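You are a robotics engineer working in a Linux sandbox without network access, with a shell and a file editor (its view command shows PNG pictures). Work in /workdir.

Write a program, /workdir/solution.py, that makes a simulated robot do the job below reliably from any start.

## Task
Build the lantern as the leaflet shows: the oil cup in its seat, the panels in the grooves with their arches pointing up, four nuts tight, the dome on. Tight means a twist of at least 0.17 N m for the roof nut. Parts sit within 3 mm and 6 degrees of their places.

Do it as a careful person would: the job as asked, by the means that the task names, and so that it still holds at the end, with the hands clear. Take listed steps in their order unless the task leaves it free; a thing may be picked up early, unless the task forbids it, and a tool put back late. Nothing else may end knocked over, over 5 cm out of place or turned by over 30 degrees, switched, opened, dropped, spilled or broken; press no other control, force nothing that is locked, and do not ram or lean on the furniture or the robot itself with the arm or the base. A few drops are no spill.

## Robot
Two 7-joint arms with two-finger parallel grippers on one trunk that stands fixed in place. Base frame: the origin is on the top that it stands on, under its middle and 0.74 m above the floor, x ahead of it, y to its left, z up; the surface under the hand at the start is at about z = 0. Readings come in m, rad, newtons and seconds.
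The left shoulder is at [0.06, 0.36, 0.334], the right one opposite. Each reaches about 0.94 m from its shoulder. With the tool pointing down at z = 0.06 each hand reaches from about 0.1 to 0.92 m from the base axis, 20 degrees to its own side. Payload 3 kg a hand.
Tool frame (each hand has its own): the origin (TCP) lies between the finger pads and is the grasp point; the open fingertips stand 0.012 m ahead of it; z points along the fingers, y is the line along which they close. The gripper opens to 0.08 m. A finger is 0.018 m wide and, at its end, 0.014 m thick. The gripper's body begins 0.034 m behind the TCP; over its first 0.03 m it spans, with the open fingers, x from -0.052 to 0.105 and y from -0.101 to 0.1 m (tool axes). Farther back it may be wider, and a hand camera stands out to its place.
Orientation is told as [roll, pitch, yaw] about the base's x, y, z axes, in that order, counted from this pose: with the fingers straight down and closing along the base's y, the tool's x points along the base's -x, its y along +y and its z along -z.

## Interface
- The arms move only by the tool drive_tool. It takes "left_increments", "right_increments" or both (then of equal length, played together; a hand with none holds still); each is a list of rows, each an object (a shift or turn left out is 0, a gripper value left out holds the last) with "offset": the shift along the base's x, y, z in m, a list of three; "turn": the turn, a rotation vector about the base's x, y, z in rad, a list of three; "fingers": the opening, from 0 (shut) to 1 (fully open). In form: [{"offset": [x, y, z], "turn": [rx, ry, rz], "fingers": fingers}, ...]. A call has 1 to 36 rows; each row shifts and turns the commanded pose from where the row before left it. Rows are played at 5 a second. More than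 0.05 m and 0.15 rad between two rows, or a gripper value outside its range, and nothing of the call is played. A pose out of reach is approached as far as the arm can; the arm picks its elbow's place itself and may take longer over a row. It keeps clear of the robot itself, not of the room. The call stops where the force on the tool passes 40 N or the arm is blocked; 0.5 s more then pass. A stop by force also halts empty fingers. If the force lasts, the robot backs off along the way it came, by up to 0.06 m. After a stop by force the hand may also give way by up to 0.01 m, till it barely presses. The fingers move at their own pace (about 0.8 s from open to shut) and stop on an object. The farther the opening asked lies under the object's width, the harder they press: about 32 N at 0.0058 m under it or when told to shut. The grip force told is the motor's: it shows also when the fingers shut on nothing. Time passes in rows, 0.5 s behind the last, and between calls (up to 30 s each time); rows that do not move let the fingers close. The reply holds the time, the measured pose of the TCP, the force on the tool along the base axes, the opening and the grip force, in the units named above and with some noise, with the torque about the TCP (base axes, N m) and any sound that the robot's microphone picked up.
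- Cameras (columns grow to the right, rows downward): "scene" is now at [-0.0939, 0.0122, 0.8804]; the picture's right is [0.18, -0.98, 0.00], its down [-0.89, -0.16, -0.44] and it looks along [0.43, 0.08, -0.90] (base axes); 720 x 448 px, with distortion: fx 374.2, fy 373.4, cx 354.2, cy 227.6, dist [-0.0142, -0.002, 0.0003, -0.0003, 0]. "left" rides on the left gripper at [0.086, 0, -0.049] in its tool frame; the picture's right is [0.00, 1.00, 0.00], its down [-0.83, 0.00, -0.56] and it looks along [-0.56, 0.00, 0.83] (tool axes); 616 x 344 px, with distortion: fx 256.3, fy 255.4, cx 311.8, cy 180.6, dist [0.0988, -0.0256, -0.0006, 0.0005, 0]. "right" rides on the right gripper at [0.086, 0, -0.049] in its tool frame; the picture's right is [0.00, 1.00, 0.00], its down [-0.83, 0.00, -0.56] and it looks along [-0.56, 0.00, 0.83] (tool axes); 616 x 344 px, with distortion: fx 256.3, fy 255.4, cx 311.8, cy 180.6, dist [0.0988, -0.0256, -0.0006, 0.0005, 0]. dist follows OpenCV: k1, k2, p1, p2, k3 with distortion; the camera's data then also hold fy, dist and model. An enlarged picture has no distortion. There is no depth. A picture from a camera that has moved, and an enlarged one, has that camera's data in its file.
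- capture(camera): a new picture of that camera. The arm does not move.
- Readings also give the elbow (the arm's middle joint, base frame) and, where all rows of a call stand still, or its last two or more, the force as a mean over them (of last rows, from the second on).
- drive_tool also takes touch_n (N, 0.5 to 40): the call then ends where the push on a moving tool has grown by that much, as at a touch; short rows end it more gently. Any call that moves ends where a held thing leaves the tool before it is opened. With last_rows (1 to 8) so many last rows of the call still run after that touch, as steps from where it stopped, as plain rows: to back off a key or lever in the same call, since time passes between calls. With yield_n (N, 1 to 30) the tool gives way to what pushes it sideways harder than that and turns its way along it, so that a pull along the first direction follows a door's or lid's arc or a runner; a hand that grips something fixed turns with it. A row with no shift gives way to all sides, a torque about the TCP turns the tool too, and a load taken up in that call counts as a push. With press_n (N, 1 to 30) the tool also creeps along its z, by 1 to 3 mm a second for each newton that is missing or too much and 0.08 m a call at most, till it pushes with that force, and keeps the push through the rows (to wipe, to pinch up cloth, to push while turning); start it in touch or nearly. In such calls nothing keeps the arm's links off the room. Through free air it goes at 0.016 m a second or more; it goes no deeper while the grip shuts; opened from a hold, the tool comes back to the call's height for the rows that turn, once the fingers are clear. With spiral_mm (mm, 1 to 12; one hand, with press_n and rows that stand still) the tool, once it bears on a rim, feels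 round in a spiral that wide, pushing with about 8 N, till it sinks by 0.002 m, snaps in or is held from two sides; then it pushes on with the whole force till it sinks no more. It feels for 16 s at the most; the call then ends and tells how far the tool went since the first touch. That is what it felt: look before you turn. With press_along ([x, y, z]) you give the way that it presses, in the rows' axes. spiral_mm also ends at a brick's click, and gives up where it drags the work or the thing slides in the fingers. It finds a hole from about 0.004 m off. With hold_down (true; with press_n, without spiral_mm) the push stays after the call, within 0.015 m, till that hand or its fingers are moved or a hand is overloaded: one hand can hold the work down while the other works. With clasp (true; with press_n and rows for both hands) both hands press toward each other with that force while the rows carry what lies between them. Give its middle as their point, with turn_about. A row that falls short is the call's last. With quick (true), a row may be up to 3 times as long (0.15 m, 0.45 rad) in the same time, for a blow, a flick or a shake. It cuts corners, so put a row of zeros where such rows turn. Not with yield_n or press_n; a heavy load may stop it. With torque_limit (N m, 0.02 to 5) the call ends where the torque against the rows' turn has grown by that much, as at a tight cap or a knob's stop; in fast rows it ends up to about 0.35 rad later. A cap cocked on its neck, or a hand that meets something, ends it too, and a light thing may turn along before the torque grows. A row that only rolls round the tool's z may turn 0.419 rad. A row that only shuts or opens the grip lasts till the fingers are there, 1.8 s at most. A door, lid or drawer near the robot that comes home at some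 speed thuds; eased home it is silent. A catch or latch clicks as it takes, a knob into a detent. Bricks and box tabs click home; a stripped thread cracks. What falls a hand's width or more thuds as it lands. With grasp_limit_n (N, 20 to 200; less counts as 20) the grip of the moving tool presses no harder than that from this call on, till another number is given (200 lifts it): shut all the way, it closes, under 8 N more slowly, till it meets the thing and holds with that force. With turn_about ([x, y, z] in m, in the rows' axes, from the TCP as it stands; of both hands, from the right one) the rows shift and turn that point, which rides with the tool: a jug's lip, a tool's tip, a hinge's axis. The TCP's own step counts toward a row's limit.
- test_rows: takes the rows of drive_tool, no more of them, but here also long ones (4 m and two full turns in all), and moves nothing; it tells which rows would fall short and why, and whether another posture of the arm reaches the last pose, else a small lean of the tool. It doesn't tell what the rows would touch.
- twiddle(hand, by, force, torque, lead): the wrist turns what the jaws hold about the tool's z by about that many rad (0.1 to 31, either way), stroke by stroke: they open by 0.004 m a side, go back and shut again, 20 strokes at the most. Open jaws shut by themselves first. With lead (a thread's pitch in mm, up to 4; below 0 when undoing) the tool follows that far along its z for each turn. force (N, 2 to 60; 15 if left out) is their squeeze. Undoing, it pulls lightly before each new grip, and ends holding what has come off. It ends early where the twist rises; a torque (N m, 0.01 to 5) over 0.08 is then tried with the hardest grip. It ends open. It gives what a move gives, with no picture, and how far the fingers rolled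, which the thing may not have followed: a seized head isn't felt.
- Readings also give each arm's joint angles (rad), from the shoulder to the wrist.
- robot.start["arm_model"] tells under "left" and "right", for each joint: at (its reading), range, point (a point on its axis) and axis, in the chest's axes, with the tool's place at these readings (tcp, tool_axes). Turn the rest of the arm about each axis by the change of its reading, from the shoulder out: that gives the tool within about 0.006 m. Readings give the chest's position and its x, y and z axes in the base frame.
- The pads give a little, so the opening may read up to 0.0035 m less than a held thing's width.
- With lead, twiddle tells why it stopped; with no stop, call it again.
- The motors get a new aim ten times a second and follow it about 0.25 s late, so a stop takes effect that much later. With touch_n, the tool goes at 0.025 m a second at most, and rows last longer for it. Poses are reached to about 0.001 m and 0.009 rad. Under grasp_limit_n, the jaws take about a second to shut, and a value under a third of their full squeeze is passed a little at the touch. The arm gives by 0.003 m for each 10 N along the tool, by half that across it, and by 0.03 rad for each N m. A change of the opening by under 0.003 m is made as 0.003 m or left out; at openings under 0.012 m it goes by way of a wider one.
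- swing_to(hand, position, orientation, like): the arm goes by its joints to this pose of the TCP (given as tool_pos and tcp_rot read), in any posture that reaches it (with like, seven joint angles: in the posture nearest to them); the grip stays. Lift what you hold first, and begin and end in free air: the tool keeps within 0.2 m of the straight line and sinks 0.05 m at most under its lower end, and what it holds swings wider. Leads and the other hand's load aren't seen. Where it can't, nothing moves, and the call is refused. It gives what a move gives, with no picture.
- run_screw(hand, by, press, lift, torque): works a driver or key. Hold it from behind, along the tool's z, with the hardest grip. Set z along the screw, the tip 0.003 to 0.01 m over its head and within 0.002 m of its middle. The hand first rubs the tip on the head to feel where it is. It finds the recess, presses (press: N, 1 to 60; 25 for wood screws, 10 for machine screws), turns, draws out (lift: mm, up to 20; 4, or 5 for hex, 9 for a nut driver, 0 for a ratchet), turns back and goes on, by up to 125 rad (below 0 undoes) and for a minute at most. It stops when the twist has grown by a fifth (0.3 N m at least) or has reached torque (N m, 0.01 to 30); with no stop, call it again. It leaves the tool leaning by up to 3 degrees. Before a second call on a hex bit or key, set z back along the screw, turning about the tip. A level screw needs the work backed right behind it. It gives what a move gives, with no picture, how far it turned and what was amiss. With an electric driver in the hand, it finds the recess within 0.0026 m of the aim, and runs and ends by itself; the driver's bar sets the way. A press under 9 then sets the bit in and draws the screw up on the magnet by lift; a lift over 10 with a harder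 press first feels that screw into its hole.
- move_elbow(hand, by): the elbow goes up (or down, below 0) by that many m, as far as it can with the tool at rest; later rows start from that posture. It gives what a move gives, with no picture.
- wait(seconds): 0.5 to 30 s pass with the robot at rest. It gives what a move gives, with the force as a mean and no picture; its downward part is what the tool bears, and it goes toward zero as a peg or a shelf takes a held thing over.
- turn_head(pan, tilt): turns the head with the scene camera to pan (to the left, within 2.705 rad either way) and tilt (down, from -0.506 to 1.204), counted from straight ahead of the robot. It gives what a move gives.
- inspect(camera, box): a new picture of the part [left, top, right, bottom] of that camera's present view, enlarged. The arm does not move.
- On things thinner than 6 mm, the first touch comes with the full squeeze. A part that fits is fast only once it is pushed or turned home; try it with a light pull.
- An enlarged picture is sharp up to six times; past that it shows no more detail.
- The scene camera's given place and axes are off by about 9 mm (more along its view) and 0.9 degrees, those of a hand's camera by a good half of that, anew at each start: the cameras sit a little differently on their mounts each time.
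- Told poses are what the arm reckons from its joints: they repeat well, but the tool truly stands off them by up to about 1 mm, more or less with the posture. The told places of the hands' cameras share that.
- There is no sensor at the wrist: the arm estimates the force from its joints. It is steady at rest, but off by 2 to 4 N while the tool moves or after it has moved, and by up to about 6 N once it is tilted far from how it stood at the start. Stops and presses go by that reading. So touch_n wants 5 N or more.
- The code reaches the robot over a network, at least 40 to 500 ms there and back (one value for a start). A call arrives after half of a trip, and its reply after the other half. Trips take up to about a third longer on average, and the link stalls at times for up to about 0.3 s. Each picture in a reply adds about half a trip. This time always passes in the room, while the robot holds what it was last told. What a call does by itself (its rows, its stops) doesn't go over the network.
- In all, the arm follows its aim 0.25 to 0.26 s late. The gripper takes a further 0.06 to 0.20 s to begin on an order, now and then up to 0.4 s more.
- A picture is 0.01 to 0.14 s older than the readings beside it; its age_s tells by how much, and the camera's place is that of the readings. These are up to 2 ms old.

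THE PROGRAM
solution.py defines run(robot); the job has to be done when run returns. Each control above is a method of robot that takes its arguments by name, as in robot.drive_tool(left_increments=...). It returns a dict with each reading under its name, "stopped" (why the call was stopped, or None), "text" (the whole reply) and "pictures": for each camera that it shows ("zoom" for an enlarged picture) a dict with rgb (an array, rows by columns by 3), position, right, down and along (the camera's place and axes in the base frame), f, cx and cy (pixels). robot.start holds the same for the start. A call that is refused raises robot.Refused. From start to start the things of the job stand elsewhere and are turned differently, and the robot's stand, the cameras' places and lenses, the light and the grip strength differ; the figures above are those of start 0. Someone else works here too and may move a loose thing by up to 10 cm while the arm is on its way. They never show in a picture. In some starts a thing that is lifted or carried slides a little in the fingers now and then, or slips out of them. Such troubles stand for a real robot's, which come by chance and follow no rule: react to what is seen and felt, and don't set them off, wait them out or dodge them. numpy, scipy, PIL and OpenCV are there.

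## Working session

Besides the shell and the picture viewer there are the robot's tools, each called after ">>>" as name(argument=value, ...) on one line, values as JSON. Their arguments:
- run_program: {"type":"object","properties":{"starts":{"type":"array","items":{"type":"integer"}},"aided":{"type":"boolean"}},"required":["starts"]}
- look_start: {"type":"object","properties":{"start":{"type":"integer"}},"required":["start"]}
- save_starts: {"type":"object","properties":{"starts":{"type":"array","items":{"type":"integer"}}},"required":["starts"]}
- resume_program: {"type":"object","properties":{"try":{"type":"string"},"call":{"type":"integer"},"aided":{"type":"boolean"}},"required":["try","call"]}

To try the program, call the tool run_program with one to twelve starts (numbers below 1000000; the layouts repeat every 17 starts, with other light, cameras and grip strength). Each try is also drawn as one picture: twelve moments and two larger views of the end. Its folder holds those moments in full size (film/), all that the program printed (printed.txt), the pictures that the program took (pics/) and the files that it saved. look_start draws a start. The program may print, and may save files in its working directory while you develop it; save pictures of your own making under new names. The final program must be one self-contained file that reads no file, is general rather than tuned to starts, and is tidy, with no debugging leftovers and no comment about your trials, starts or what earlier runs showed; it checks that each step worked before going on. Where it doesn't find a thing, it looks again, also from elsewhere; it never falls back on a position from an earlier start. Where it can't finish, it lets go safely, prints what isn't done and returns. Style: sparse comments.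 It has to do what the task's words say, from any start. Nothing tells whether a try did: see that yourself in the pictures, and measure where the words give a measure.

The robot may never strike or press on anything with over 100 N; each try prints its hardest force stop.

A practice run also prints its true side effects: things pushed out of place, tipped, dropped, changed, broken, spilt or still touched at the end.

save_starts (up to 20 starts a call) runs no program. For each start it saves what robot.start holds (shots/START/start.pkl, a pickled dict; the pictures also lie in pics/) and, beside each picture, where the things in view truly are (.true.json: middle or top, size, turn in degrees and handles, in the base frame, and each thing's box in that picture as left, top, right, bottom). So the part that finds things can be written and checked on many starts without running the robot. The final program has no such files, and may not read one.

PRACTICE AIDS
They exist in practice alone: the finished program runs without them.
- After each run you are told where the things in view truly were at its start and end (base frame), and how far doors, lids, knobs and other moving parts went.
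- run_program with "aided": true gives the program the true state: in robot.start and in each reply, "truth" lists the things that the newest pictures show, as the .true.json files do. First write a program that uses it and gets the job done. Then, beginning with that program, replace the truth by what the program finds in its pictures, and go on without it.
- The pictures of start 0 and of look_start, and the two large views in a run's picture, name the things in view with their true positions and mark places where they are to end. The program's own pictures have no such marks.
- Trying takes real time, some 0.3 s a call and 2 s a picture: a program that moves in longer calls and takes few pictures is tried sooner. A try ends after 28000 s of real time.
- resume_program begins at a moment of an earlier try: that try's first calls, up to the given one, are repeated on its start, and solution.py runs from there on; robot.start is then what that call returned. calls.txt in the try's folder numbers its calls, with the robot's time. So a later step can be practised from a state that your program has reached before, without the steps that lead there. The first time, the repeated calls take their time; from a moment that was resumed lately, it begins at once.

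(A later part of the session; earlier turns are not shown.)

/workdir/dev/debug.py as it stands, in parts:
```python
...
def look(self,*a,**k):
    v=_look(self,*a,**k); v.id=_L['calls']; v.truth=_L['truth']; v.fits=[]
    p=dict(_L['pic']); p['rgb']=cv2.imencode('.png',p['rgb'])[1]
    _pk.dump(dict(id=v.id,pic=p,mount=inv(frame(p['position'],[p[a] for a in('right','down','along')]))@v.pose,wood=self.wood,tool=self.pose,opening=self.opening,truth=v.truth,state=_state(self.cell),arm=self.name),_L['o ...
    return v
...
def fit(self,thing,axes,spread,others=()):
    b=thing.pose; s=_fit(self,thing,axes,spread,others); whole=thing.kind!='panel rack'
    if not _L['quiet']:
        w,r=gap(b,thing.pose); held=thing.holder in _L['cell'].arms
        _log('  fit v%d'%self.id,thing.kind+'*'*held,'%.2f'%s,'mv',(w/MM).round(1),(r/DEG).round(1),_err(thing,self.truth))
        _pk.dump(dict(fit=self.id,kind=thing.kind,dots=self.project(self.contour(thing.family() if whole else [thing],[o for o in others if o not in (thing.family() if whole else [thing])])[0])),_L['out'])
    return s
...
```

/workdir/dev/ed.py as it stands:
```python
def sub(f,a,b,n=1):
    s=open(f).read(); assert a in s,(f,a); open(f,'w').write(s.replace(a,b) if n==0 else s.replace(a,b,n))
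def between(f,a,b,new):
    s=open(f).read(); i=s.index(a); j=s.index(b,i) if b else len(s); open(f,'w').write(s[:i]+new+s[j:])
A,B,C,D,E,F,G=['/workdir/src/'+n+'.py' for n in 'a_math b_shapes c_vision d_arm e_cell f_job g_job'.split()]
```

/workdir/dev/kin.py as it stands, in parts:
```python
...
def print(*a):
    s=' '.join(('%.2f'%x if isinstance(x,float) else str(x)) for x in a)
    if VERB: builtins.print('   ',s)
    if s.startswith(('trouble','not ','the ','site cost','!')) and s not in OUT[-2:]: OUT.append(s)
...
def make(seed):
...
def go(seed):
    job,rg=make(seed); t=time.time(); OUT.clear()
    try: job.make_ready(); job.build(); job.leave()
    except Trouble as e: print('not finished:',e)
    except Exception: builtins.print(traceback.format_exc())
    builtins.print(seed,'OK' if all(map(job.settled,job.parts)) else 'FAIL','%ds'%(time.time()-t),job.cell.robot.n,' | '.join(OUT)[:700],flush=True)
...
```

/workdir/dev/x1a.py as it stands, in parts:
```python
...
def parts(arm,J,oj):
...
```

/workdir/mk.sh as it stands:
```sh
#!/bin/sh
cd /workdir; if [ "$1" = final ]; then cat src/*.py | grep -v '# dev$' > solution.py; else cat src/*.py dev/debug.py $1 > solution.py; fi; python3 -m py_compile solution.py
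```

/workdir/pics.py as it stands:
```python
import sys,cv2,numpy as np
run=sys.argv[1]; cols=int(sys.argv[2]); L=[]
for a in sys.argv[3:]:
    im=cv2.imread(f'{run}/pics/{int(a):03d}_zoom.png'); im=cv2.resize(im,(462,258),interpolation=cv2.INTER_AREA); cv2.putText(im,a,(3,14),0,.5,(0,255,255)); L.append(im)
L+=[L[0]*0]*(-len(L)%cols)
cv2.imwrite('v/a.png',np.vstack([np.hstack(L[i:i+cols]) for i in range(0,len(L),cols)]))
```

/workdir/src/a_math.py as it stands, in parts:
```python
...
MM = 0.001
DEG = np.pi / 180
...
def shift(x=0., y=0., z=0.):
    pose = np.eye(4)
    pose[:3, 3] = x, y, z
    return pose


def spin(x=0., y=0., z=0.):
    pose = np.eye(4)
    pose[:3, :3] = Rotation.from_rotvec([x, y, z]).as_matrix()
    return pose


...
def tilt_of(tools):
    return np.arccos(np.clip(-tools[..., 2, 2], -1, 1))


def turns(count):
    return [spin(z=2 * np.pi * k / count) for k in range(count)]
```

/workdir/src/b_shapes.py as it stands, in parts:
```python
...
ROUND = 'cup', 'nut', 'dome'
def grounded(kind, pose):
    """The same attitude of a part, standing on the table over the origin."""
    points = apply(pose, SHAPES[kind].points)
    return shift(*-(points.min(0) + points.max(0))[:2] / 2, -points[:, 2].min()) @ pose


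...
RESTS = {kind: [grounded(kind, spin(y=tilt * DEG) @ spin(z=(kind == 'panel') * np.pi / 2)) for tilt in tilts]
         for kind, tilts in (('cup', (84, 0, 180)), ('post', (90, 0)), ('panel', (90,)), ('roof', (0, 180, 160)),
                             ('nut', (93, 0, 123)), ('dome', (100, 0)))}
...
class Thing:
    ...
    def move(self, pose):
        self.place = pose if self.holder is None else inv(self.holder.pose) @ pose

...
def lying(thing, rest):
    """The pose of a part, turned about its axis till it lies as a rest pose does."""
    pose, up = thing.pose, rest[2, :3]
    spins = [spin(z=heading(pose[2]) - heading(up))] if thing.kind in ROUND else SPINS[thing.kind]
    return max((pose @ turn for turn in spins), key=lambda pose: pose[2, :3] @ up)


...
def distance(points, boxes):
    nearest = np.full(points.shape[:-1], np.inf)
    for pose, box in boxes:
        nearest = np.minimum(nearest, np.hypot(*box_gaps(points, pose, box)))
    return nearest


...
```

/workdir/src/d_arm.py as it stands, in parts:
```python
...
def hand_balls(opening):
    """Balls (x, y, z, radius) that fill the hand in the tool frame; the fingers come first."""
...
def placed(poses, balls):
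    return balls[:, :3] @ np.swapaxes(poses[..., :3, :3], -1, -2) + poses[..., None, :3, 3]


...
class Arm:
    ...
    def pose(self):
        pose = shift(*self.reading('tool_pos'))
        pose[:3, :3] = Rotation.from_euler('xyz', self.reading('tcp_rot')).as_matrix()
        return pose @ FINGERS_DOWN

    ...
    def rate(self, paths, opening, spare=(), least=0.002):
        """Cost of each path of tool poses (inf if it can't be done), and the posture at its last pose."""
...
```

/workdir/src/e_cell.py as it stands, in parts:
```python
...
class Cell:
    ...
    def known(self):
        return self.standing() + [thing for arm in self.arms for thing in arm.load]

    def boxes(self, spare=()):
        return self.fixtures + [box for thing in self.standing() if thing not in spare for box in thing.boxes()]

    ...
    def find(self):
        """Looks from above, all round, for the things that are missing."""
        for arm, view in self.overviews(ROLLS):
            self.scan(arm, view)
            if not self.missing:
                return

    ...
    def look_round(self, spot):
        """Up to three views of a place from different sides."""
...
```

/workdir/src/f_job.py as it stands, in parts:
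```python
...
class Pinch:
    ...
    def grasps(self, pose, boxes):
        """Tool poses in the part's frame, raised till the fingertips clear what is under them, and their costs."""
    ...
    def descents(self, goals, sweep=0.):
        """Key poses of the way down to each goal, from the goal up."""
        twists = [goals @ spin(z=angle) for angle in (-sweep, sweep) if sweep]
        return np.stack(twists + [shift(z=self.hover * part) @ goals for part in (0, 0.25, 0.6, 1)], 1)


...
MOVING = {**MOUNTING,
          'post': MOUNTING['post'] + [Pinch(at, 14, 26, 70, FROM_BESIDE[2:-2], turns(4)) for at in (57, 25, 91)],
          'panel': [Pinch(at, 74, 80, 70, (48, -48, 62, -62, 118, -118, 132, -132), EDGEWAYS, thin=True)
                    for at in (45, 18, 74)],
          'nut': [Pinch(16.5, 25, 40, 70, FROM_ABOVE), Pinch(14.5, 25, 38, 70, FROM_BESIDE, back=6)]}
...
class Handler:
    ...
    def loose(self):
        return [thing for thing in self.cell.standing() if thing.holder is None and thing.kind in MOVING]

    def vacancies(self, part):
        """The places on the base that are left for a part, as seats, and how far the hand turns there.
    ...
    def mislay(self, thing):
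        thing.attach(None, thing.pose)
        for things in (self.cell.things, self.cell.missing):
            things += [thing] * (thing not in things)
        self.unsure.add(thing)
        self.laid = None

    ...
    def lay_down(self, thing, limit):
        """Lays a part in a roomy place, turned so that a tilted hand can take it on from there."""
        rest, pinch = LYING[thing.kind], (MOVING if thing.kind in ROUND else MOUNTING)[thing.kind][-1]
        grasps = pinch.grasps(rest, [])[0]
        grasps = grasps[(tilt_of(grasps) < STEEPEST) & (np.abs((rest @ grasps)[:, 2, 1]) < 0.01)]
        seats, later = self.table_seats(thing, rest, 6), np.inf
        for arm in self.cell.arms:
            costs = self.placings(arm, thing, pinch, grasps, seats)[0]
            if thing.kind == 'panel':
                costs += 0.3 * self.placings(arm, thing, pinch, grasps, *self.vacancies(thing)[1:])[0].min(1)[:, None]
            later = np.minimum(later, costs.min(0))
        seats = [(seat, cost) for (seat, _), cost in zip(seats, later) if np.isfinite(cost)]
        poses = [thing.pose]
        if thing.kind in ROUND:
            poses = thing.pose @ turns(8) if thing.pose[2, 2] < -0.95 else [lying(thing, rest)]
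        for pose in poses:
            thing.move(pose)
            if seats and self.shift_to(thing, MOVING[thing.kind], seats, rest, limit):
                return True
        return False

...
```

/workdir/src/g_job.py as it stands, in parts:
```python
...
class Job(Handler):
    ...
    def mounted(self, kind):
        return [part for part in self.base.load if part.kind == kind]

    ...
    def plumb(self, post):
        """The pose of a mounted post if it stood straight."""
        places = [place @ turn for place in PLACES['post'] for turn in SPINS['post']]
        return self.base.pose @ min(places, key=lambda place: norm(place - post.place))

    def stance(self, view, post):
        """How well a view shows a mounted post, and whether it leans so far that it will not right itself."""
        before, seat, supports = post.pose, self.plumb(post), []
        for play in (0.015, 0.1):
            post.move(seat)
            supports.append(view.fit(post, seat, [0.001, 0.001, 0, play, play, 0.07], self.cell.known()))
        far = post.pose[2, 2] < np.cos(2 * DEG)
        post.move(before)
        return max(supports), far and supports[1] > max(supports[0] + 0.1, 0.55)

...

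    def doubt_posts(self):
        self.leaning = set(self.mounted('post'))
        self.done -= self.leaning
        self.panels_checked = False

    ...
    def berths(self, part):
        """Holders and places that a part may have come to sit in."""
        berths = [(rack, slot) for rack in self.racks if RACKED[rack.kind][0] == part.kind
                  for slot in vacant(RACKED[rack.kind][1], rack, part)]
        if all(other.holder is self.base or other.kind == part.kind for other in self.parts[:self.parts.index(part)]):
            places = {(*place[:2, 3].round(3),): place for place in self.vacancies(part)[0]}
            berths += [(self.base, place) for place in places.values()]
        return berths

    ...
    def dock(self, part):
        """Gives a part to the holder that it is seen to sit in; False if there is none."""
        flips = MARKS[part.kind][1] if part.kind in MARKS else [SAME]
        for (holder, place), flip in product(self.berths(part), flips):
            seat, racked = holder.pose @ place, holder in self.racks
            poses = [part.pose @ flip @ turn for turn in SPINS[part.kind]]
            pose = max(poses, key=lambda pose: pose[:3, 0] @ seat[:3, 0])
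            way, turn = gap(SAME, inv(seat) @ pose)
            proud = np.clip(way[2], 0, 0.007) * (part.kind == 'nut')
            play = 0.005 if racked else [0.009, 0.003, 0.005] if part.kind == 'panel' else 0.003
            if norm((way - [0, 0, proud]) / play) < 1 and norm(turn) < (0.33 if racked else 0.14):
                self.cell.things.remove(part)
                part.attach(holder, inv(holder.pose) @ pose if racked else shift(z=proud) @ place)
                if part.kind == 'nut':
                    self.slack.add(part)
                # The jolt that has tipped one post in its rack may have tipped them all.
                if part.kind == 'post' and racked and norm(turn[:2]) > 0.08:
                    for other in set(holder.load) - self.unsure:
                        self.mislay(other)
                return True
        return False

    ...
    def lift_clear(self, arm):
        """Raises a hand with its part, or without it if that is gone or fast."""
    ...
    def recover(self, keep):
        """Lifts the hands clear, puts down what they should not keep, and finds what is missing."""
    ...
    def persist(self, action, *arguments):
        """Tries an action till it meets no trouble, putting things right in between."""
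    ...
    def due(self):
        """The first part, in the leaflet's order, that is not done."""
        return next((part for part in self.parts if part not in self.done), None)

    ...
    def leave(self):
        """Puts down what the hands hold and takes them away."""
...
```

```bash
cd /workdir && cat > /tmp/flip.py <<'E'
import sys; sys.argv=['x','-v']
exec(open('/workdir/dev/kin.py').read())
job,rg=make(13)
cup=job.parts[0]
for t in job.cell.things: print(t.kind,t.pose[:2,3])
cup.move(shift(0.5,0.15)@RESTS['cup'][2])
pinch=MOVING['cup'][-1]
g,e=pinch.grasps(cup.pose,job.cell.boxes([cup]))
arm=job.cell.arms[0]
c,_=arm.rate(pinch.descents(cup.pose@g),pinch.opening,[cup]); print(c)
for k in range(len(g)):
    T=cup.pose@g[k]
    if abs(T[1,1])>.99:
        sp=placed(T,hand_balls(pinch.opening)); low=(sp[:,2]-hand_balls(pinch.opening)[:,3])
        print('lean %.0f'%(tilt_of(g[k])/DEG),'pick tilt %.0f'%(tilt_of(T)/DEG),'x_z %.2f'%T[2,0],c[k],'low',low[:8].min()/MM,low[8:].min()/MM)
E
python3 /tmp/flip.py 2>&1 | tail -30
```

```text
    base [0.36 0.18]
    post rack [0.29 0.42]
    panel rack [0.56 0.45]
    cup [0.48 0.23]
    roof [ 0.36 -0.06]
    nut [ 0.16 -0.06]
    nut [0.15 0.12]
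    nut [0.26 0.2 ]
    nut [0.58 0.21]
    dome [ 0.42 -0.21]
    [ inf  inf  inf  inf  inf  inf  inf  inf  inf  inf  inf  inf  inf  inf  inf  inf  inf  inf  inf  inf  inf  inf  inf  inf  inf  inf 2.64  inf  inf  inf  inf 2.56 2.33
 2.37 2.57  inf  inf  inf  inf  inf  inf 3.41 2.72 2.61  inf  inf  inf  inf  inf  inf  inf  inf  inf  inf  inf  inf  inf  inf  inf  inf  inf  inf  inf  inf  inf  inf
  inf  inf  inf  inf  inf  inf 0.71 0.63 0.39 0.82  inf  inf  inf 0.59 0.31 0.35 0.47  inf  inf  inf  inf  inf  inf 1.07 0.37 0.41  inf  inf 1.63 0.63]
    lean 124 pick tilt 56 x_z -0.83 inf low 5.00 -39.20
    lean 124 pick tilt 56 x_z -0.83 inf low 5.00 -39.20
    lean 124 pick tilt 56 x_z 0.83 inf low 5.00 2.11
    lean 124 pick tilt 56 x_z 0.83 inf low 5.00 2.11
    lean 138 pick tilt 42 x_z -0.67 inf low 5.26 -11.97
    lean 138 pick tilt 42 x_z -0.67 inf low 5.26 -11.97
    lean 138 pick tilt 42 x_z 0.67 0.71 low 5.26 20.01
    lean 138 pick tilt 42 x_z 0.67 inf low 5.26 20.01
```

```bash
cd /workdir && cat > /tmp/e.py <<'E'
exec(open('/workdir/dev/ed.py').read())
sub(F,"""        poses = [thing.pose]
        if thing.kind in ROUND:
            poses = thing.pose @ turns(8) if thing.pose[2, 2] < -0.95 else [lying(thing, rest)]
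""","""        poses = [lying(thing, rest) if thing.kind in ROUND else thing.pose]
        if thing.kind == 'cup' and thing.pose[2, 2] < -0.95:
            # From upside down the hand can't turn it all the way: it tips onto its side when let go.
            tipped = inv(rest) @ grounded('cup', spin(y=106 * DEG))
            seats, poses = [(seat @ tipped, cost) for seat, cost in seats], thing.pose @ turns(8)
""")
E
python3 /tmp/e.py; time python3 dev/drops.py cup 180 0:17
```

```text
0 OK 2 5s [ 0.47 -0.19] room 4 
2 OK 2 5s [0.25 0.05] room 33 
4 OK 2 5s [ 0.31 -0.02] room 4 
3 OK 2 7s [ 0.18 -0.01] room 55 
5 OK 2 3s [ 0.16 -0.11] room 64 
6 OK 2 5s [ 0.35 -0.01] room 7 
7 OK 2 3s [ 0.45 -0.37] room 22 
8 OK 2 5s [ 0.23 -0.2 ] room 11 
9 OK 2 4s [ 0.56 -0.11] room 64 
11 OK 2 3s [ 0.3  -0.09] room 65 
10 OK 2 7s [0.17 0.03] room 50 
12 OK 2 3s [0.38 0.03] room 15 
13 OK 2 3s [0.31 0.27] room 16 
15 OK 2 5s [ 0.3  -0.09] room 48 
16 OK 2 3s [ 0.41 -0.02] room 17 
real	0m39.010s
user	1m13.252s
sys	0m0.684s
```

```bash
cd /workdir && for a in "cup 84" "cup 104" "cup 58" "cup 140" "dome 100" "dome 70" "dome 120" "nut 123" "roof 180"; do echo "== $a"; timeout 300 python3 dev/drops.py $a 0:17 > /tmp/o.txt 2>&1; grep -c OK /tmp/o.txt; grep -v ' OK ' /tmp/o.txt | head -4 | cut -c1-170; done
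```

```text
== cup 84
15
== cup 104
14
0 FAIL 2 9s [ 0.48 -0.18] room 6 !rake cup [ 0.48 -0.18  0.03]
== cup 58
14
0 FAIL 2 12s [ 0.48 -0.18] room 5 !rake cup [ 0.48 -0.18  0.01]
== cup 140
14
7 FAIL 2 15s [ 0.46 -0.36] room 23 !rake cup [ 0.46 -0.36  0.03]
== dome 100
15
== dome 70
15
== dome 120
15
== nut 123
15
== roof 180
0
0 FAIL 1 0s [ 0.43 -0.01] room 47 !rake roof [ 0.43 -0.01  0.02]
3 FAIL 1 1s [ 0.64 -0.03] room 33 !rake roof [ 0.64 -0.03  0.02]
2 FAIL 2 4s [ 0.28 -0.04] room 4 !rake roof [ 0.28 -0.04  0.02]
5 FAIL 1 0s [ 0.53 -0.07] room 24 !rake roof [ 0.53 -0.07  0.02]
```

```bash
cd /workdir && cat slips.py | head -30; for d in runs/*/; do [ -f $d/log.txt ] && python3 slips.py $d 2>/dev/null; done | head -5
```

```text
import sys,re
for r in sys.argv[1:]:
    L=open(r+'/verbose.txt').read().split('\n'); H,T=L[::2],L[1::2]; log=open(r+'/log.txt').read().split('\n')
    for k,(h,t) in enumerate(zip(H,T)):
        if 'left the tool' in t:
            n=int(h[1:h.index(']')]); arm='left' if 'left' in h else 'right'
            g=lambda t,key: re.search(arm+'_'+key+r': (\[.*?\]|\S+)',t)[1]
            kind=[l for l in log if re.match(r'\[(\d+) \d+s\] (take|fetch)',l) and int(l[1:l.index(' ')])<n][-1].split()
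            print(r[5:],n,kind[3],'fetched@'+kind[0][1:],h.split()[1],'prev',g(T[k-1],'tool_pos'),g(T[k-1],'opening'),g(T[k-1],'grasp_force'),'now',g(t,'tool_pos'),g(t,'opening'),g(t,'grasp_force'),'thud' in t)
023_start21/ 34 nut fetched@23 drive_tool prev [0.2298, -0.0923, 0.0387] 0.0243 37.6 now [0.2301, -0.0922, 0.1532] 0.0 28.7 True
023_start21/ 73 nut fetched@61 swing_to prev [0.4907, 0.1192, 0.1518] 0.0252 0.0 now [0.4903, 0.1195, 0.1515] 0.0 26.5 True
023_start21/ 285 cup fetched@275 drive_tool prev [0.4038, -0.2071, 0.025] 0.0387 37.2 now [0.404, -0.207, 0.0448] 0.0261 0.0 False
025_start0/ 55 nut fetched@43 swing_to prev [0.2317, -0.1098, 0.1237] 0.0244 32.1 now [0.2748, -0.0851, 0.2157] 0.0 22.8 True
025_start0/ 135 nut fetched@123 swing_to prev [0.2383, 0.0102, 0.0896] 0.0241 32.0 now [0.2411, 0.0157, 0.0901] 0.0 22.8 False
```

```bash
cd /workdir && ls runs/056_start204/pics | grep png | tr '\n' ' ' | sed 's/_zoom.png//g' | tail -c 420; echo; tail -70 runs/056_start204/calls.txt | awk '{printf "%s %s %s | ", $1,$2,$4}'
```

```text
00_left.png 000_right.png 000_scene.png 006 008 009 010 011 012 014 015 016 017 020 021 022 023 024 027 032 035 047 053 057 059 071 077 082 084 095 101 105 107 130 133 136 139 142 144 148 152 154 166 172 174 176 187 193 198 200 210 214 215 223 227 229 239 243 244 252 254 257 267 271 272 280 283 285 295 298 299 308 310 312 322 325 326 334 340 342 351 354 355 365 367 369 378 382 383 392 396 399 403 405 408 410 412 416 
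343 515.7 drive_tool | 344 516.5 drive_tool | 345 518.3 drive_tool | 346 520.9 drive_tool | 347 521.9 drive_tool | 348 523.1 drive_tool | 349 524.1 drive_tool | 350 524.2 inspect | 351 527.2 drive_tool | 352 529.4 drive_tool | 353 533.1 swing_to | 354 533.2 inspect | 355 534.2 swing_to | 356 535.8 swing_to | 357 535.9 inspect | 358 536.8 swing_to | 359 539.8 swing_to | 360 539.8 inspect | 361 542.8 swing_to | 362 542.9 inspect | 363 545.3 swing_to | 364 548.0 swing_to | 365 548.1 inspect | 366 552.1 swing_to | 367 552.2 inspect | 368 555.4 swing_to | 369 555.5 inspect | 370 572.7 swing_to | 371 575.9 swing_to | 372 575.9 inspect | 373 577.3 drive_tool | 374 578.2 drive_tool | 375 579.4 drive_tool | 376 581.4 drive_tool | 377 582.6 drive_tool | 378 583.8 drive_tool | 379 587.0 drive_tool | 380 588.2 drive_tool | 381 589.4 drive_tool | 382 592.6 drive_tool | 383 594.0 drive_tool | 384 595.3 drive_tool | 385 596.5 drive_tool | 386 598.4 drive_tool | 387 599.4 drive_tool | 388 600.8 drive_tool | 389 602.8 drive_tool | 390 603.6 drive_tool | 391 605.5 drive_tool | 392 606.3 drive_tool | 393 608.0 drive_tool | 394 608.8 drive_tool | 395 610.7 drive_tool | 396 611.5 drive_tool | 397 613.6 drive_tool | 398 614.4 drive_tool | 399 616.3 drive_tool | 400 617.1 drive_tool | 401 619.1 drive_tool | 402 619.9 drive_tool | 403 621.9 drive_tool | 404 622.7 drive_tool | 405 624.7 drive_tool | 406 625.5 drive_tool | 407 627.3 drive_tool | 408 628.1 drive_tool | 409 630.1 drive_tool | 410 630.9 drive_tool | 411 632.7 swing_to | 412 635.2 swing_to | 
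```

```bash
cd /workdir && for d in runs/*/; do [ -f $d/log.txt ] && python3 slips.py $d 2>/dev/null; done | awk '{print $3}' | sort | uniq -c; ls runs/*/log.txt | wc -l; python3 pics.py runs/056_start204 4 342 351 354 355 365 367 369 378 382 383 392 396 408 410 412 416
```

```text
      4 base
      7 cup
      3 dome
     60 nut
      6 panel
      8 post
      4 roof
125
```

View /workdir/v/a.png

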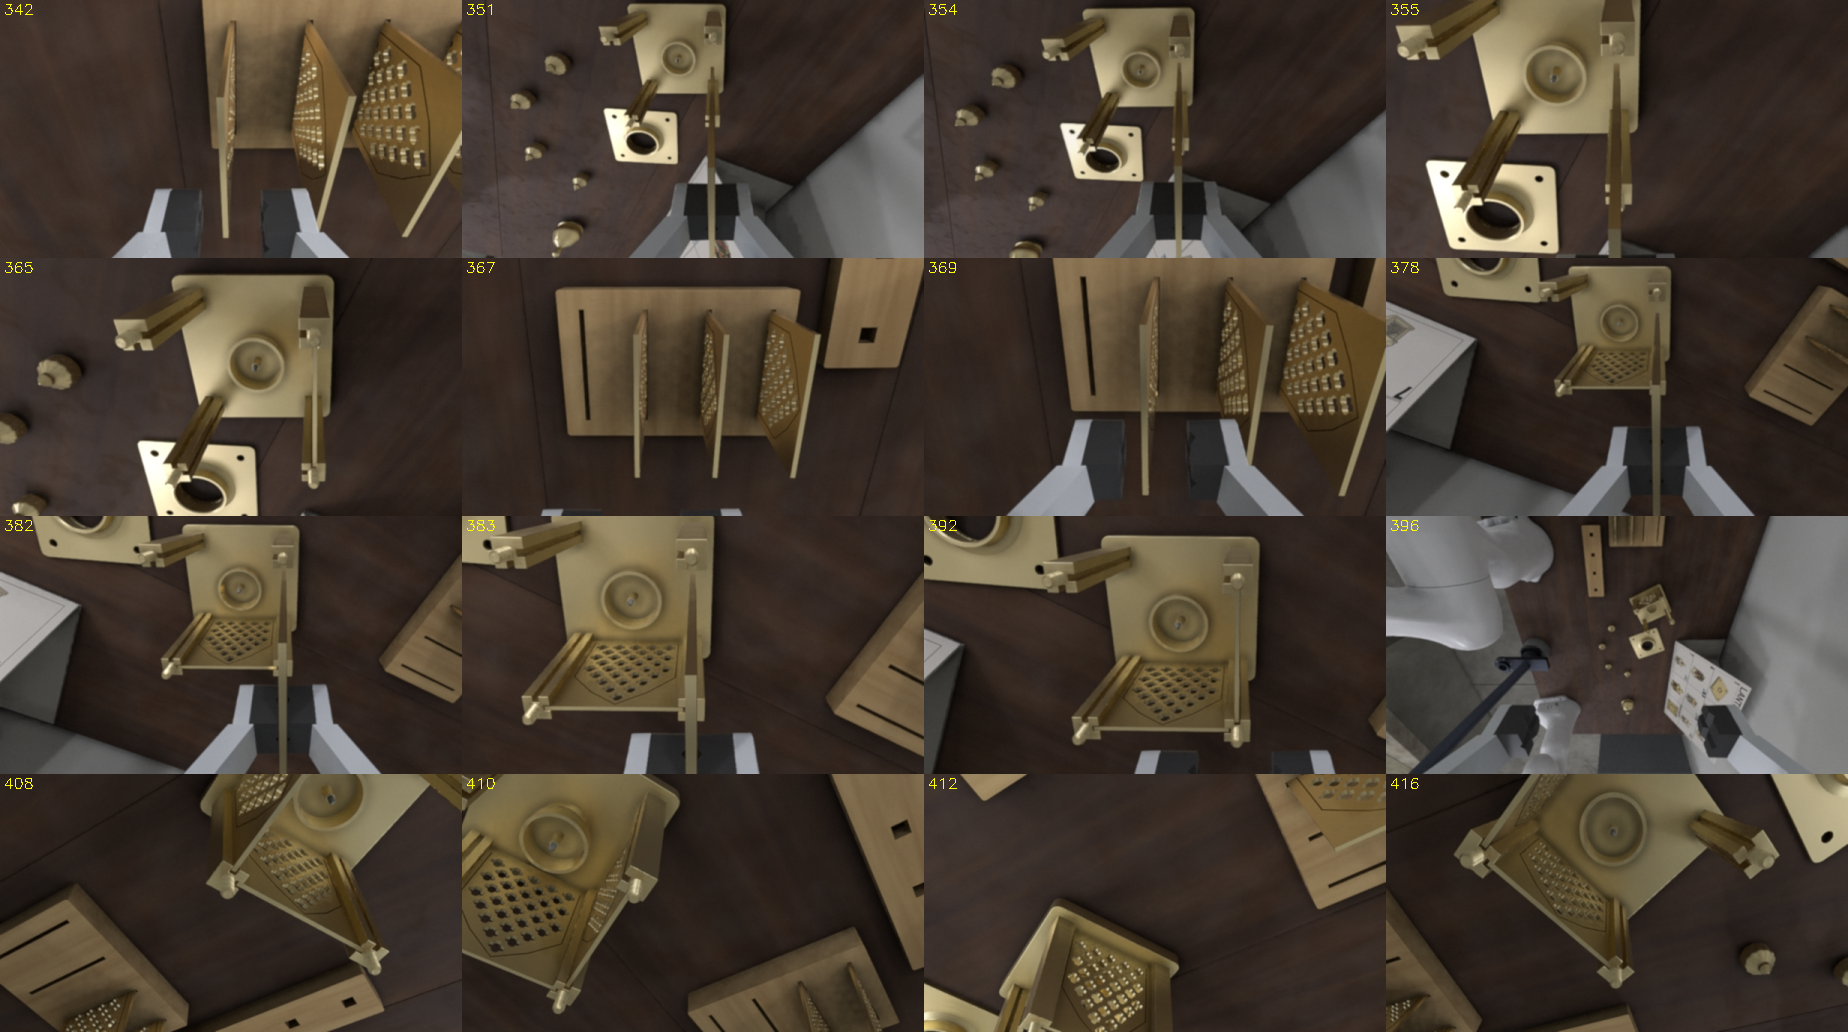

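```bash
cd /workdir && cat > /tmp/e.py <<'E'
exec(open('/workdir/dev/ed.py').read())
between(G,"    def stance(self, view, post):","    def doubt_posts(self):",'''    def stance(self, views, post):
        """How well the views show a mounted post, and whether it leans so far that it will not right itself."""
        before, seat, found = post.pose, self.plumb(post), [(0, False)]
        for view in views:
            supports = []
            for play in (0.015, 0.1):
                post.move(seat)
                supports.append(view.fit(post, seat, [0.001, 0.001, 0, play, play, 0.07], self.cell.known()))
            far = post.pose[2, 2] < np.cos(2 * DEG)
            found.append((max(supports), far and supports[1] > max(supports[0] + 0.1, 0.55)))
        post.move(before)
        print('stance', np.round(found[1:], 2).tolist())  # dev
        return np.max(found, 0)

    def check_posts(self, views):
        """Notes mounted posts that have been knocked askew or out; one that is hard to see gets a second look."""
        for post in [] if self.mounted('roof') else self.mounted('post'):
            support, leans = self.stance(views, post)
            gone = 0 < support < 0.45 and post not in self.unsure
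            if gone:
                support, leans = self.stance(self.cell.look_round(post.pose[:3, 3]), post)
                gone = support < 0.5
            if leans or gone:
                self.doubt_posts()
            if gone:
                self.mislay(post)

''')
sub(G,"for place in self.vacancies(part)[0]}","for place in self.vacancies(part)[0][::-1]}")
sub(G,"""                # The jolt that has tipped one""","""                # A post that holds a panel has its grooves the right way round.
                if part.kind == 'post' and distance(seat[:3, 3] + [0, 0, 0.05], panes) < 0.006:
                    self.unsure.discard(part)
                # The jolt that has tipped one""")
sub(G,"""        for (holder, place), flip in product(self.berths(part), flips):
""","""        panes = [box for panel in self.mounted('panel') for box in panel.boxes()]
        for (holder, place), flip in product(self.berths(part), flips):
""")
E
python3 /tmp/e.py; grep -n "stance\|check_posts" dev/debug.py dev/faults.py dev/kin.py | cut -c1-200; cat dev/faults.py | cut -c1-200; cat resume.sh; cat /tmp/body.py
```

```text
dev/debug.py:23:        kk={a:(('%d rows sum %s %s %s'%(len(b),np.sum([x.get('offset',[0,0,0]) for x in b],0)*1000,np.sum([x.get('turn',[0,0,0]) for x in b],0)/DEG,[x['fingers'] for x in b if 'fingers
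dev/kin.py:7:    s=' '.join(('%.2f'%x if isinstance(x,float) else str(x)) for x in a)
dev/kin.py:26:            b=hand_balls(op); sp=placed(arm.chain.tool(j),b); d=(np.minimum(distance(sp,c.boxes([s.target])),sp[:,2])-b[:,3])
dev/kin.py:27:            col=(distance(sp,c.columns)-b[:,3]).min(); a=arm.room(j,c.boxes(),c.other(arm).joints).min()
dev/kin.py:31:for n in('locate','measure_held','sight','verify','check_posts'): setattr(Job,n,lambda s,*a:None)
dev/kin.py:67:                if distance(P,c.boxes(t.family())).min()>.035 and distance(P,c.columns).min()>.03 and .14<t.pose[0,3]<.6: break

# ---- development: let parts go on purpose to exercise the recovery
_F=dict(rg=np.random.default_rng(int(_time.time())),due=None,count={})
_ODDS={'cup':.6,'post':.5,'panel':.5,'roof':.5,'nut':.3,'dome':.6}; _SPAN=(1,9)
_call2=Cell.call
def call(self,name,**k):
    arm=next((a for a in self.arms if a.load and (k.get('hand')==a.name or a.name+'_increments' in k)),None); rg=_F['rg']
    if arm and name in('drive_tool','swing_to'):
        t=arm.load[0]
        if _F.get('thing') is not t:
            _F['thing']=t; _F['due']=rg.integers(*_SPAN) if rg.random()<_ODDS[t.kind] and not _F['count'].get(t) else None
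        if _F['due'] is not None:
            _F['due']-=1
            if _F['due']<0:
                key=arm.name+'_increments'; _F['due']=None; _F['count'][t]=1
                if name=='drive_tool' and any('offset' in r for r in k[key]): _call2(self,name,**{**k,key:k[key][:rg.integers(1,len(k[key])+1)]})
                _log('## FAULT',t.kind,(t.pose[:3,3]/MM).round())
                _call2(self,'drive_tool',**{key:[{'fingers':min(1,(arm.opening+.004)/.08)}]+[{}]*3})
                r=dict(_call2(self,'drive_tool',**{key:[{'fingers':0}]})); r['stopped']='the held thing left the tool (injected)'; return r
    elif not any(a.load for a in self.arms): _F['thing']=None
    return _call2(self,name,**k)
Cell.call=call
#!/bin/sh
# resume.sh runs/X call [body.py] : solution that goes on from a saved state
cd /workdir
python3 - "$@" > /tmp/res.py <<'P'
import sys
L=[l for l in open(sys.argv[1]+'/states.txt') if l.split()[0]==sys.argv[2]]
print('\n_STATE='+L[0].split(' ',1)[1])
print('def _body(job):\n    job.build()')
if len(sys.argv)>3: print(open(sys.argv[3]).read())
print('''def _run(robot):
    job=_load(robot,_STATE,%s)
    try: _body(job)
    except Trouble as t: print('not finished:',t)'''%sys.argv[2])
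P
./mk.sh /tmp/res.py
def _body(job):
    job.recover(None)
    while job.due().kind!='nut': job.persist(job.advance)
```

```bash
cd /workdir && ./mk.sh
```

```text
(no output)
```

>>> run_program(starts=[200,204], aided=true)

```text
start 200: the program ran to its end; ended at 1635 s after 737 calls; force stops 0; side effects: none; picture: runs/057_start200/film.png
truly, at the start (base frame, m): lantern base middle [0.359, 0.181, 0.009], turned -32.0 degrees; oil cup middle [0.479, 0.23, 0.013], turned 138.0 degrees; lantern roof middle [0.364, -0.06, 0.009], turned 153.0 degrees; grooved post middle [0.283, 0.5, 0.064], turned -85.0 degrees; pierced panel middle [0.507, 0.423, 0.052], turned -67.0 degrees; grooved post middle [0.287, 0.448, 0.064], turned -85.0 degrees; pierced panel middle [0.544, 0.438, 0.052], turned -67.0 degrees; grooved post middle [0.291, 0.396, 0.064], turned -85.0 degrees; pierced panel middle [0.581, 0.454, 0.052], turned -67.0 degrees; grooved post middle [0.295, 0.344, 0.064], turned -85.0 degrees; pierced panel middle [0.618, 0.469, 0.052], turned -67.0 degrees; lantern dome middle [0.425, -0.213, 0.039], turned -88.0 degrees; roof nut middle [0.17, 0.121, 0.012], turned 11.0 degrees; roof nut middle [0.164, -0.047, 0.012], turned 74.0 degrees; roof nut middle [0.564, 0.21, 0.012], turned -165.0 degrees; roof nut middle [0.241, 0.2, 0.012], turned 162.0 degrees
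truly, at the end (base frame, m): lantern base middle [0.36, 0.181, 0.009], turned -31.0 degrees; oil cup middle [0.361, 0.181, 0.026], turned -163.0 degrees; lantern roof middle [0.36, 0.18, 0.114], turned -30.0 degrees; grooved post middle [0.417, 0.194, 0.06], turned 146.0 degrees; pierced panel middle [0.395, 0.16, 0.059], turned 59.0 degrees; grooved post middle [0.346, 0.237, 0.06], turned -125.0 degrees; pierced panel middle [0.381, 0.216, 0.059], turned 150.0 degrees; grooved post middle [0.374, 0.125, 0.06], turned 56.0 degrees; pierced panel middle [0.339, 0.145, 0.059], turned 150.0 degrees; grooved post middle [0.304, 0.167, 0.06], turned -35.0 degrees; pierced panel middle [0.325, 0.202, 0.059], turned 60.0 degrees; lantern dome middle [0.36, 0.18, 0.155], turned 121.0 degrees; roof nut middle [0.374, 0.125, 0.126], turned -153.0 degrees; roof nut middle [0.417, 0.194, 0.126], turned 127.0 degrees; roof nut middle [0.346, 0.237, 0.126], turned -46.0 degrees; roof nut middle [0.304, 0.167, 0.126], turned -79.0 degrees

start 204: the program ran to its end; ended at 1489 s after 731 calls; force stops 0; side effects: none; picture: runs/057_start204/film.png
truly, at the start (base frame, m): lantern base middle [0.436, 0.186, 0.009], turned 117.0 degrees; oil cup middle [0.473, -0.128, 0.013], turned -3.0 degrees; lantern roof middle [0.437, 0.024, 0.009], turned -157.0 degrees; pierced panel middle [0.318, 0.419, 0.052], turned -90.0 degrees; grooved post middle [0.252, 0.346, 0.064], turned -89.0 degrees; pierced panel middle [0.358, 0.419, 0.052], turned -90.0 degrees; grooved post middle [0.252, 0.294, 0.064], turned -89.0 degrees; pierced panel middle [0.398, 0.419, 0.052], turned -90.0 degrees; grooved post middle [0.253, 0.242, 0.064], turned -89.0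 degrees; pierced panel middle [0.438, 0.42, 0.052], turned -90.0 degrees; lantern dome middle [0.366, -0.313, 0.039], turned 72.0 degrees; roof nut middle [0.26, -0.088, 0.012], turned -47.0 degrees; roof nut middle [0.474, -0.229, 0.012], turned -112.0 degrees; roof nut middle [0.173, -0.201, 0.012], turned 14.0 degrees; roof nut middle [0.239, 0.006, 0.012], turned -176.0 degrees; panel rack middle [0.377, 0.419, 0.011], turned -90.0 degrees
truly, at the end (base frame, m): lantern base middle [0.435, 0.186, 0.009], turned 116.0 degrees; lantern roof middle [0.435, 0.186, 0.114], turned -63.0 degrees; grooved post middle [0.38, 0.204, 0.06], turned -67.0 degrees; pierced panel middle [0.453, 0.149, 0.059], turned 28.0 degrees; grooved post middle [0.489, 0.167, 0.06], turned 115.0 degrees; pierced panel middle [0.471, 0.204, 0.059], turned -63.0 degrees; pierced panel middle [0.417, 0.223, 0.059], turned -153.0 degrees; grooved post middle [0.416, 0.131, 0.06], turned 22.0 degrees; pierced panel middle [0.398, 0.167, 0.059], turned 117.0 degrees; lantern dome middle [0.435, 0.185, 0.155], turned 113.0 degrees; roof nut middle [0.489, 0.168, 0.126], turned -94.0 degrees; roof nut middle [0.38, 0.204, 0.126], turned -168.0 degrees; roof nut middle [0.454, 0.241, 0.125], turned -101.0 degrees; roof nut middle [0.416, 0.131, 0.126], turned -38.0 degrees
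```

```bash
cd /workdir && cat sum2.sh lg.sh; for r in runs/057_start200 runs/057_start204; do echo $r; grep -v "^stance" $r/printed.txt | grep -i "trouble\|not " | head; python3 slips.py $r | cut -c1-100; done; grep -n "lay_down\|rake\|seek\|straighten\|look_round" runs/057_start200/log.txt runs/057_start204/log.txt | cut -c1-140 | head -30; grep -h stance runs/057_start204/log.txt | cut -c1-100 | awk '{printf "%s ", $0}' | sed 's/stance//g; s/, 0.0\]//g; s/\[\[//g' | cut -c1-1500
```

```text
#!/bin/sh
./sum.sh "$@" | sed -E 's/ \| [0-9]+:(!the held thing left the tool \(injected\)|HEARD [a-z_]* thud|lay_down nut|fetch nut|REFUSED swing_to)//g; s/ \| T[0-9]//g; s/; the commanded[^|]*//g; s/the hand met something on its way down to/met/g; s/no hand can bring the ([a-z]*) to its place/nohand/g; s/ than was planned for//g'
#!/bin/sh
# lg.sh run from to : log lines
awk -v a=$2 -v b=$3 '{n=substr($1,2)+0} n>=a&&n<=b' $1/log.txt | sed 's/np.float64//g; s/array//g; s/ cpu [0-9.]*//; s/  */ /g; s/^\[\([0-9]*\) [0-9]*s\]/\1/' | cut -c1-${4:-150}
runs/057_start200
057_start200 345 panel fetched@338 drive_tool prev [0.5416, 0.4384, 0.1087] 0.0018 23.0 now [0.5411,
runs/057_start204
runs/057_start200/log.txt:66:[65 114s] lay_down nut 
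runs/057_start200/log.txt:113:[110 188s] seek nut
runs/057_start200/log.txt:143:[129 221s] lay_down nut 
runs/057_start200/log.txt:451:[350 575s] seek panel
runs/057_start204/log.txt:66:[64 103s] lay_down nut 
runs/057_start204/log.txt:87:[84 132s] lay_down nut 
runs/057_start204/log.txt:100:[105 169s] seek nut
runs/057_start204/log.txt:163:[142 241s] lay_down nut 
runs/057_start204/log.txt:697:[481 739s] seek nut
[237 391s] ##  0.8] [264 426s] ##  0.0] [264 426s] ##  0.82] [291 462s] ##  0.7] [291 462s] ##  0.55] [291 462s] ##  0.81] [317 499s] ##  0.86] [317 499s] ##  0.78] [317 499s] ##  0.78] [317 499s] ##  0.71] [345 536s] ##  0.69] [345 536s] ##  0.61] [345 536s] ##  0.74] [345 536s] ##  0.65] [372 572s] ##  0.73] [372 572s] ##  0.54] [372 572s] ##  0.74] [372 572s] ##  0.67] [401 613s] ##  0.45] [409 629s] ##  0.73, [0.77, [0.69] [409 629s] ##  0.67] [409 629s] ##  0.54] [409 629s] ##  0.7] [438 668s] ##  0.65] [438 668s] ##  0.52] [438 668s] ##  0.66] [438 668s] ##  0.71] 
```

```bash
cd /workdir && grep -n "take cup\|approach cup" runs/057_start200/log.txt | head -3; cut -d' ' -f1 runs/057_start200/states.txt | tr '\n' ' ' | cut -c1-200; grep -n "def _load" -A14 dev/debug.py | cut -c1-220
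```

```text
180:[167 297s] approach cup 
185:[174 310s] take cup 
23 23 23 44 65 84 103 103 107 129 148 167 194 223 249 279 305 334 345 374 400 426 453 462 487 542 594 648 707 
86:def _load(robot,d,calls):
87-    st=dict(robot.start); st['arm_model']=d['model']; st['pictures']={n:dict(l,rgb=np.zeros(l['rgb'])) for n,l in zip(('left','right'),d['lens'])}
88-    class P:
89-        start=st
90-        def __getattr__(s,n): return getattr(robot,n)
91-    job=Job(P()); c=job.cell; E=_everything(job); _L['calls']=calls; _L['cell']=c
92-    for t,(h,p) in zip(E[2:],d['things']): t.attach(None if h is None else E[h],np.array(p))
93-    c.things=[E[k] for k in d['listed']]; c.missing=[E[k] for k in d['missing']]
94-    for a,(m,w,e) in zip(c.arms,d['arms']): a.wood,a.eye=np.array(w),np.array(e)@np.array(m)
95-    job.leaning={E[k] for k in d.get('leaning',[])}; job.slack={E[k] for k in d.get('slack',[])}; job.panels_checked=d.get('checked',False)
96-    job.unsure={E[k] for k in d.get('unsure',[])}
97-    for a,(p,w,n) in zip(c.arms,d.get('holds',[])): a.pinch,a.width,a.patience=_PINCHES[p],w,n
98-    while job.due() and job.settled(job.due()): job.done.add(job.due())
99-    c.fixtures=[(np.array(p),tuple(b)) for p,b in d['fix']]; c.far,c.left,c.right=d['edges']; c.leaflet=[Thing('leaflet',np.array(p)) for p in d['leaflet']]
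100-    return job
```

```bash
cd /workdir && cat > /tmp/body2.py <<'E'
def _body(job):
    c = job.cell
    for t in job.loose(): job.mislay(t)
    for a in c.arms: job.lift_clear(a)
    c.find()
    job.recover(None)
    while job.due().kind == 'cup': job.persist(job.advance)
    job.leave()
E
./resume.sh runs/057_start200 167 /tmp/body2.py
```

```text
(no output)
```

>>> resume_program(try="056_start200", call=227, aided=true)

```text
start 200: the program ran to its end; ended at 707 s after 117 calls; force stops 0; side effects: none; picture: runs/058_start200/film.png
truly, at the start (base frame, m): lantern base middle [0.359, 0.181, 0.009], turned -32.0 degrees; oil cup middle [0.479, 0.23, 0.013], turned 138.0 degrees; lantern roof middle [0.364, -0.06, 0.009], turned 153.0 degrees; grooved post middle [0.283, 0.5, 0.064], turned -85.0 degrees; pierced panel middle [0.507, 0.423, 0.052], turned -67.0 degrees; grooved post middle [0.287, 0.448, 0.064], turned -85.0 degrees; pierced panel middle [0.544, 0.438, 0.052], turned -67.0 degrees; grooved post middle [0.291, 0.396, 0.064], turned -85.0 degrees; pierced panel middle [0.581, 0.454, 0.052], turned -67.0 degrees; grooved post middle [0.295, 0.344, 0.064], turned -85.0 degrees; pierced panel middle [0.618, 0.469, 0.052], turned -67.0 degrees; lantern dome middle [0.425, -0.213, 0.039], turned -88.0 degrees; roof nut middle [0.17, 0.121, 0.012], turned 11.0 degrees; roof nut middle [0.164, -0.047, 0.012], turned 74.0 degrees; roof nut middle [0.564, 0.21, 0.012], turned -165.0 degrees; roof nut middle [0.241, 0.2, 0.012], turned 162.0 degrees
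truly, at the end (base frame, m): lantern base middle [0.36, 0.187, 0.009], turned -33.0 degrees; oil cup middle [0.361, 0.187, 0.026], turned -63.0 degrees; lantern roof middle [0.364, -0.06, 0.009], turned 153.0 degrees; grooved post middle [0.283, 0.5, 0.064], turned -85.0 degrees; pierced panel middle [0.507, 0.423, 0.052], turned -67.0 degrees; grooved post middle [0.287, 0.448, 0.064], turned -85.0 degrees; pierced panel middle [0.544, 0.438, 0.052], turned -67.0 degrees; grooved post middle [0.291, 0.396, 0.064], turned -85.0 degrees; pierced panel middle [0.581, 0.454, 0.052], turned -67.0 degrees; grooved post middle [0.295, 0.344, 0.064], turned -85.0 degrees; pierced panel middle [0.618, 0.469, 0.052], turned -67.0 degrees; lantern dome middle [0.425, -0.213, 0.039], turned -88.0 degrees; roof nut middle [0.579, 0.119, 0.017], turned -150.0 degrees; roof nut middle [0.221, -0.04, 0.017], turned 60.0 degrees; roof nut middle [0.498, 0.081, 0.017], turned 150.0 degrees; roof nut middle [0.26, 0.04, 0.017], turned 0.0 degrees
```

```bash
cd /workdir && ./lg.sh runs/058_start200 0 999 130 | grep -v " fit \|^[0-9]* ## \(votes\|stance\)" | head -70
```

```text
172 identify v172 roof 115.31 roof 115.27 cup 0.00 nut 0.00 at [ 0.36 -0.06 0. ] err [-1. 0.6 0. ] -0.0 tilt 0.0/0
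172 identify v172 nut 30.93 nut 21.43 nut 20.31 at [ 0.26 0.04 -0. ] err [-0.2 0.6 -0.3] 0.0 tilt 0.0/0
172 identify v172 nut 33.05 nut 24.34 nut 23.98 at [ 0.22 -0.04 -0. ] err [-1. 1.4 -0.3] 0.0 tilt 0.0/0
173 identify v173 dome 55.39 cup 0.00 nut 0.00 nut 0.00 at [ 0.42 -0.21 0. ] err [-1.1 -0.3 0. ] 0.0 tilt 0.0/0
174 identify v174 cup 0.00 nut 0.00 nut 0.00 nut 0.00
175 identify v175 nut 37.58 nut 28.12 nut 25.65 at [ 0.58 0.12 -0. ] err [-1.1 0.9 -0.3] 0.0 tilt 0.0/0
175 identify v175 nut 37.09 nut 27.02 nut 26.64 at [ 0.5 0.08 -0. ] err [-0.6 0.2 -0.3] 0.0 tilt 0.0/0
182 identify v182 cup 0.00
186 identify v186 cup 28.68 at [ 0.49 0.26 -0. ] err [-7. 2.5 -0. ] 0.0 tilt 0.0/180
186 recover 
188 choose ('cup', 0.62, 'right', ([ 0.93, 0.94, 0.06, 1.22, -0.05, 0.99, 0.99]), 'pinch 0 tilt 0')
188 approach cup 
193 ## trouble: the cup is not where it was
193 recover cup
196 seek cup
214 candidates (([0.5 , 0.26, 0.01]), [210, 212, 214])
214 merit 1.19 (0.64 0.91) [498. 260. 13.] tilt 179 err [-0. 0.3 -0.4] 0.0 tilt 179.4/180
214 merit 1.18 (0.63 0.90) [498. 260. 13.] tilt 179 err [-0. 0.3 -0.5] 0.0 tilt 179.4/180
214 merit 1.19 (0.64 0.91) [498. 260. 13.] tilt 179 err [-0.1 0.3 -0.4] 0.0 tilt 179.4/180
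214 merit 1.19 (0.64 0.91) [498. 260. 13.] tilt 179 err [-0. 0.3 -0.4] 0.0 tilt 179.4/180
214 merit 1.19 (0.64 0.90) [498. 260. 13.] tilt 179 err [-0. 0.3 -0.5] 0.0 tilt 179.4/180
214 merit 1.19 (0.64 0.90) [498. 260. 13.] tilt 179 err [-0. 0.3 -0.4] 0.0 tilt 179.4/180
214 merit 1.19 (0.64 0.91) [498. 260. 13.] tilt 179 err [-0. 0.3 -0.4] 0.0 tilt 179.4/180
214 merit 1.19 (0.64 0.90) [498. 260. 13.] tilt 179 err [-0. 0.3 -0.4] 0.0 tilt 179.4/180
214 merit 1.18 (0.63 0.90) [498. 260. 13.] tilt 179 err [-0. 0.4 -0.5] 0.0 tilt 179.4/180
214 merit 1.18 (0.63 0.90) [498. 260. 13.] tilt 179 err [-0. 0.4 -0.5] 0.0 tilt 179.4/180
214 merit 1.18 (0.63 0.90) [498. 260. 13.] tilt 179 err [-0. 0.4 -0.5] 0.0 tilt 179.4/180
214 merit 1.18 (0.63 0.90) [498. 260. 13.] tilt 179 err [-0. 0.3 -0.4] 0.0 tilt 179.4/180
214 choose ('cup', inf)
214 make_room cup
214 stand_up cup 
214 choose ('cup', 5.3)
214 lay_down cup 
214 choose ('cup', 4.7, 'right', ([ 1.07, 0.83, -0.09, 1.55, -1.12, 0.53, -1.33]), 'pinch 1 tilt 42')
214 approach cup 
220 take cup 
226 set_down right cup 
230 release right cup 
234 ## trouble: the cup is not where it was
234 recover cup
237 seek cup
255 candidates (([0.57, 0.2 , 0.01]), [251, 253, 255])
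255 merit 0.99 (0.56 0.85) [562. 195. 15.] tilt 56 err [ 0.6 -0.3 -0.9] 0.0 tilt 55.8/56
255 merit 0.92 (0.53 0.78) [562. 194. 15.] tilt 53 err [ 0.6 -0.6 -0.6] 0.0 tilt 52.7/56
255 merit 0.86 (0.47 0.76) [562. 196. 17.] tilt 56 err [0.9 1. 0.9] 0.0 tilt 55.8/56
255 merit 0.90 (0.52 0.77) [562. 194. 15.] tilt 52 err [ 0.6 -0.6 -0.6] 0.0 tilt 52.1/56
255 merit 0.99 (0.56 0.85) [562. 195. 15.] tilt 56 err [ 0.7 -0.3 -0.9] 0.0 tilt 55.8/56
255 merit 0.89 (0.51 0.76) [562. 194. 15.] tilt 52 err [ 0.6 -0.7 -0.6] 0.0 tilt 51.5/56
255 merit 0.92 (0.50 0.83) [562. 195. 15.] tilt 56 err [ 0.5 -0.4 -0.6] 0.0 tilt 56.0/56
255 merit 0.79 (0.42 0.74) [562. 196. 18.] tilt 57 err [1.1 1.2 1.5] 0.0 tilt 56.7/56
255 merit 1.00 (0.57 0.85) [562. 195. 15.] tilt 56 err [ 0.6 -0.3 -0.9] 0.0 tilt 55.8/56
255 merit 0.92 (0.53 0.79) [562. 194. 15.] tilt 54 err [ 0.6 -0.6 -0.6] 0.0 tilt 53.5/56
255 merit 0.94 (0.52 0.84) [562. 195. 15.] tilt 56 err [ 0.6 -0.4 -0.7] 0.0 tilt 55.9/56
255 merit 0.87 (0.49 0.75) [562. 196. 17.] tilt 56 err [1.1 1. 0.9] 0.0 tilt 55.6/56
255 choose ('cup', 1.52, 'left', ([ 0.55, 0.4 , -0.15, 2.17, -0.39, 0.75, -0.79]), 'pinch 0 tilt 20')
255 approach cup 
259 take cup 
266 insert left cup 
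275 ## cup left [ 0.1 -0.1 4.1] [ 0.1 -1.2 1.7]
276 ## cup felt [-0.3 5.8 -3.1] [-6.2 3.6 9.9]
276 ## cup left [-0.3 5.8 -3.1] [-6.2 3.6 9.9]
276 release left cup base 
284 END
```

```bash
cd /workdir && for f in runs/*/log.txt; do awk '/seek cup/{s="cup"} /seek dome/{s="dome"} /seek nut/{s="nut"} /seek roof/{s="roof"} /seek (post|panel)/{s=""} /merit/&&s{last=$0} /choose|approach/&&s&&last{n=split(last,a,"/"); print s, a[n]+0; s="";last=""}' $f; done | sort | uniq -c | awk '{printf "%s:%s x%s  ", $2,$3,$1}'
```

```text
cup:0 x12  cup:180 x1  cup:56 x1  cup:57 x2  dome:0 x18  nut:0 x33  nut:1 x1  nut:103 x1  nut:123 x49  nut:150 x1  nut:90 x30  nut:91 x3  nut:92 x2  nut:93 x55  roof:0 x13  roof:7 x1  
```

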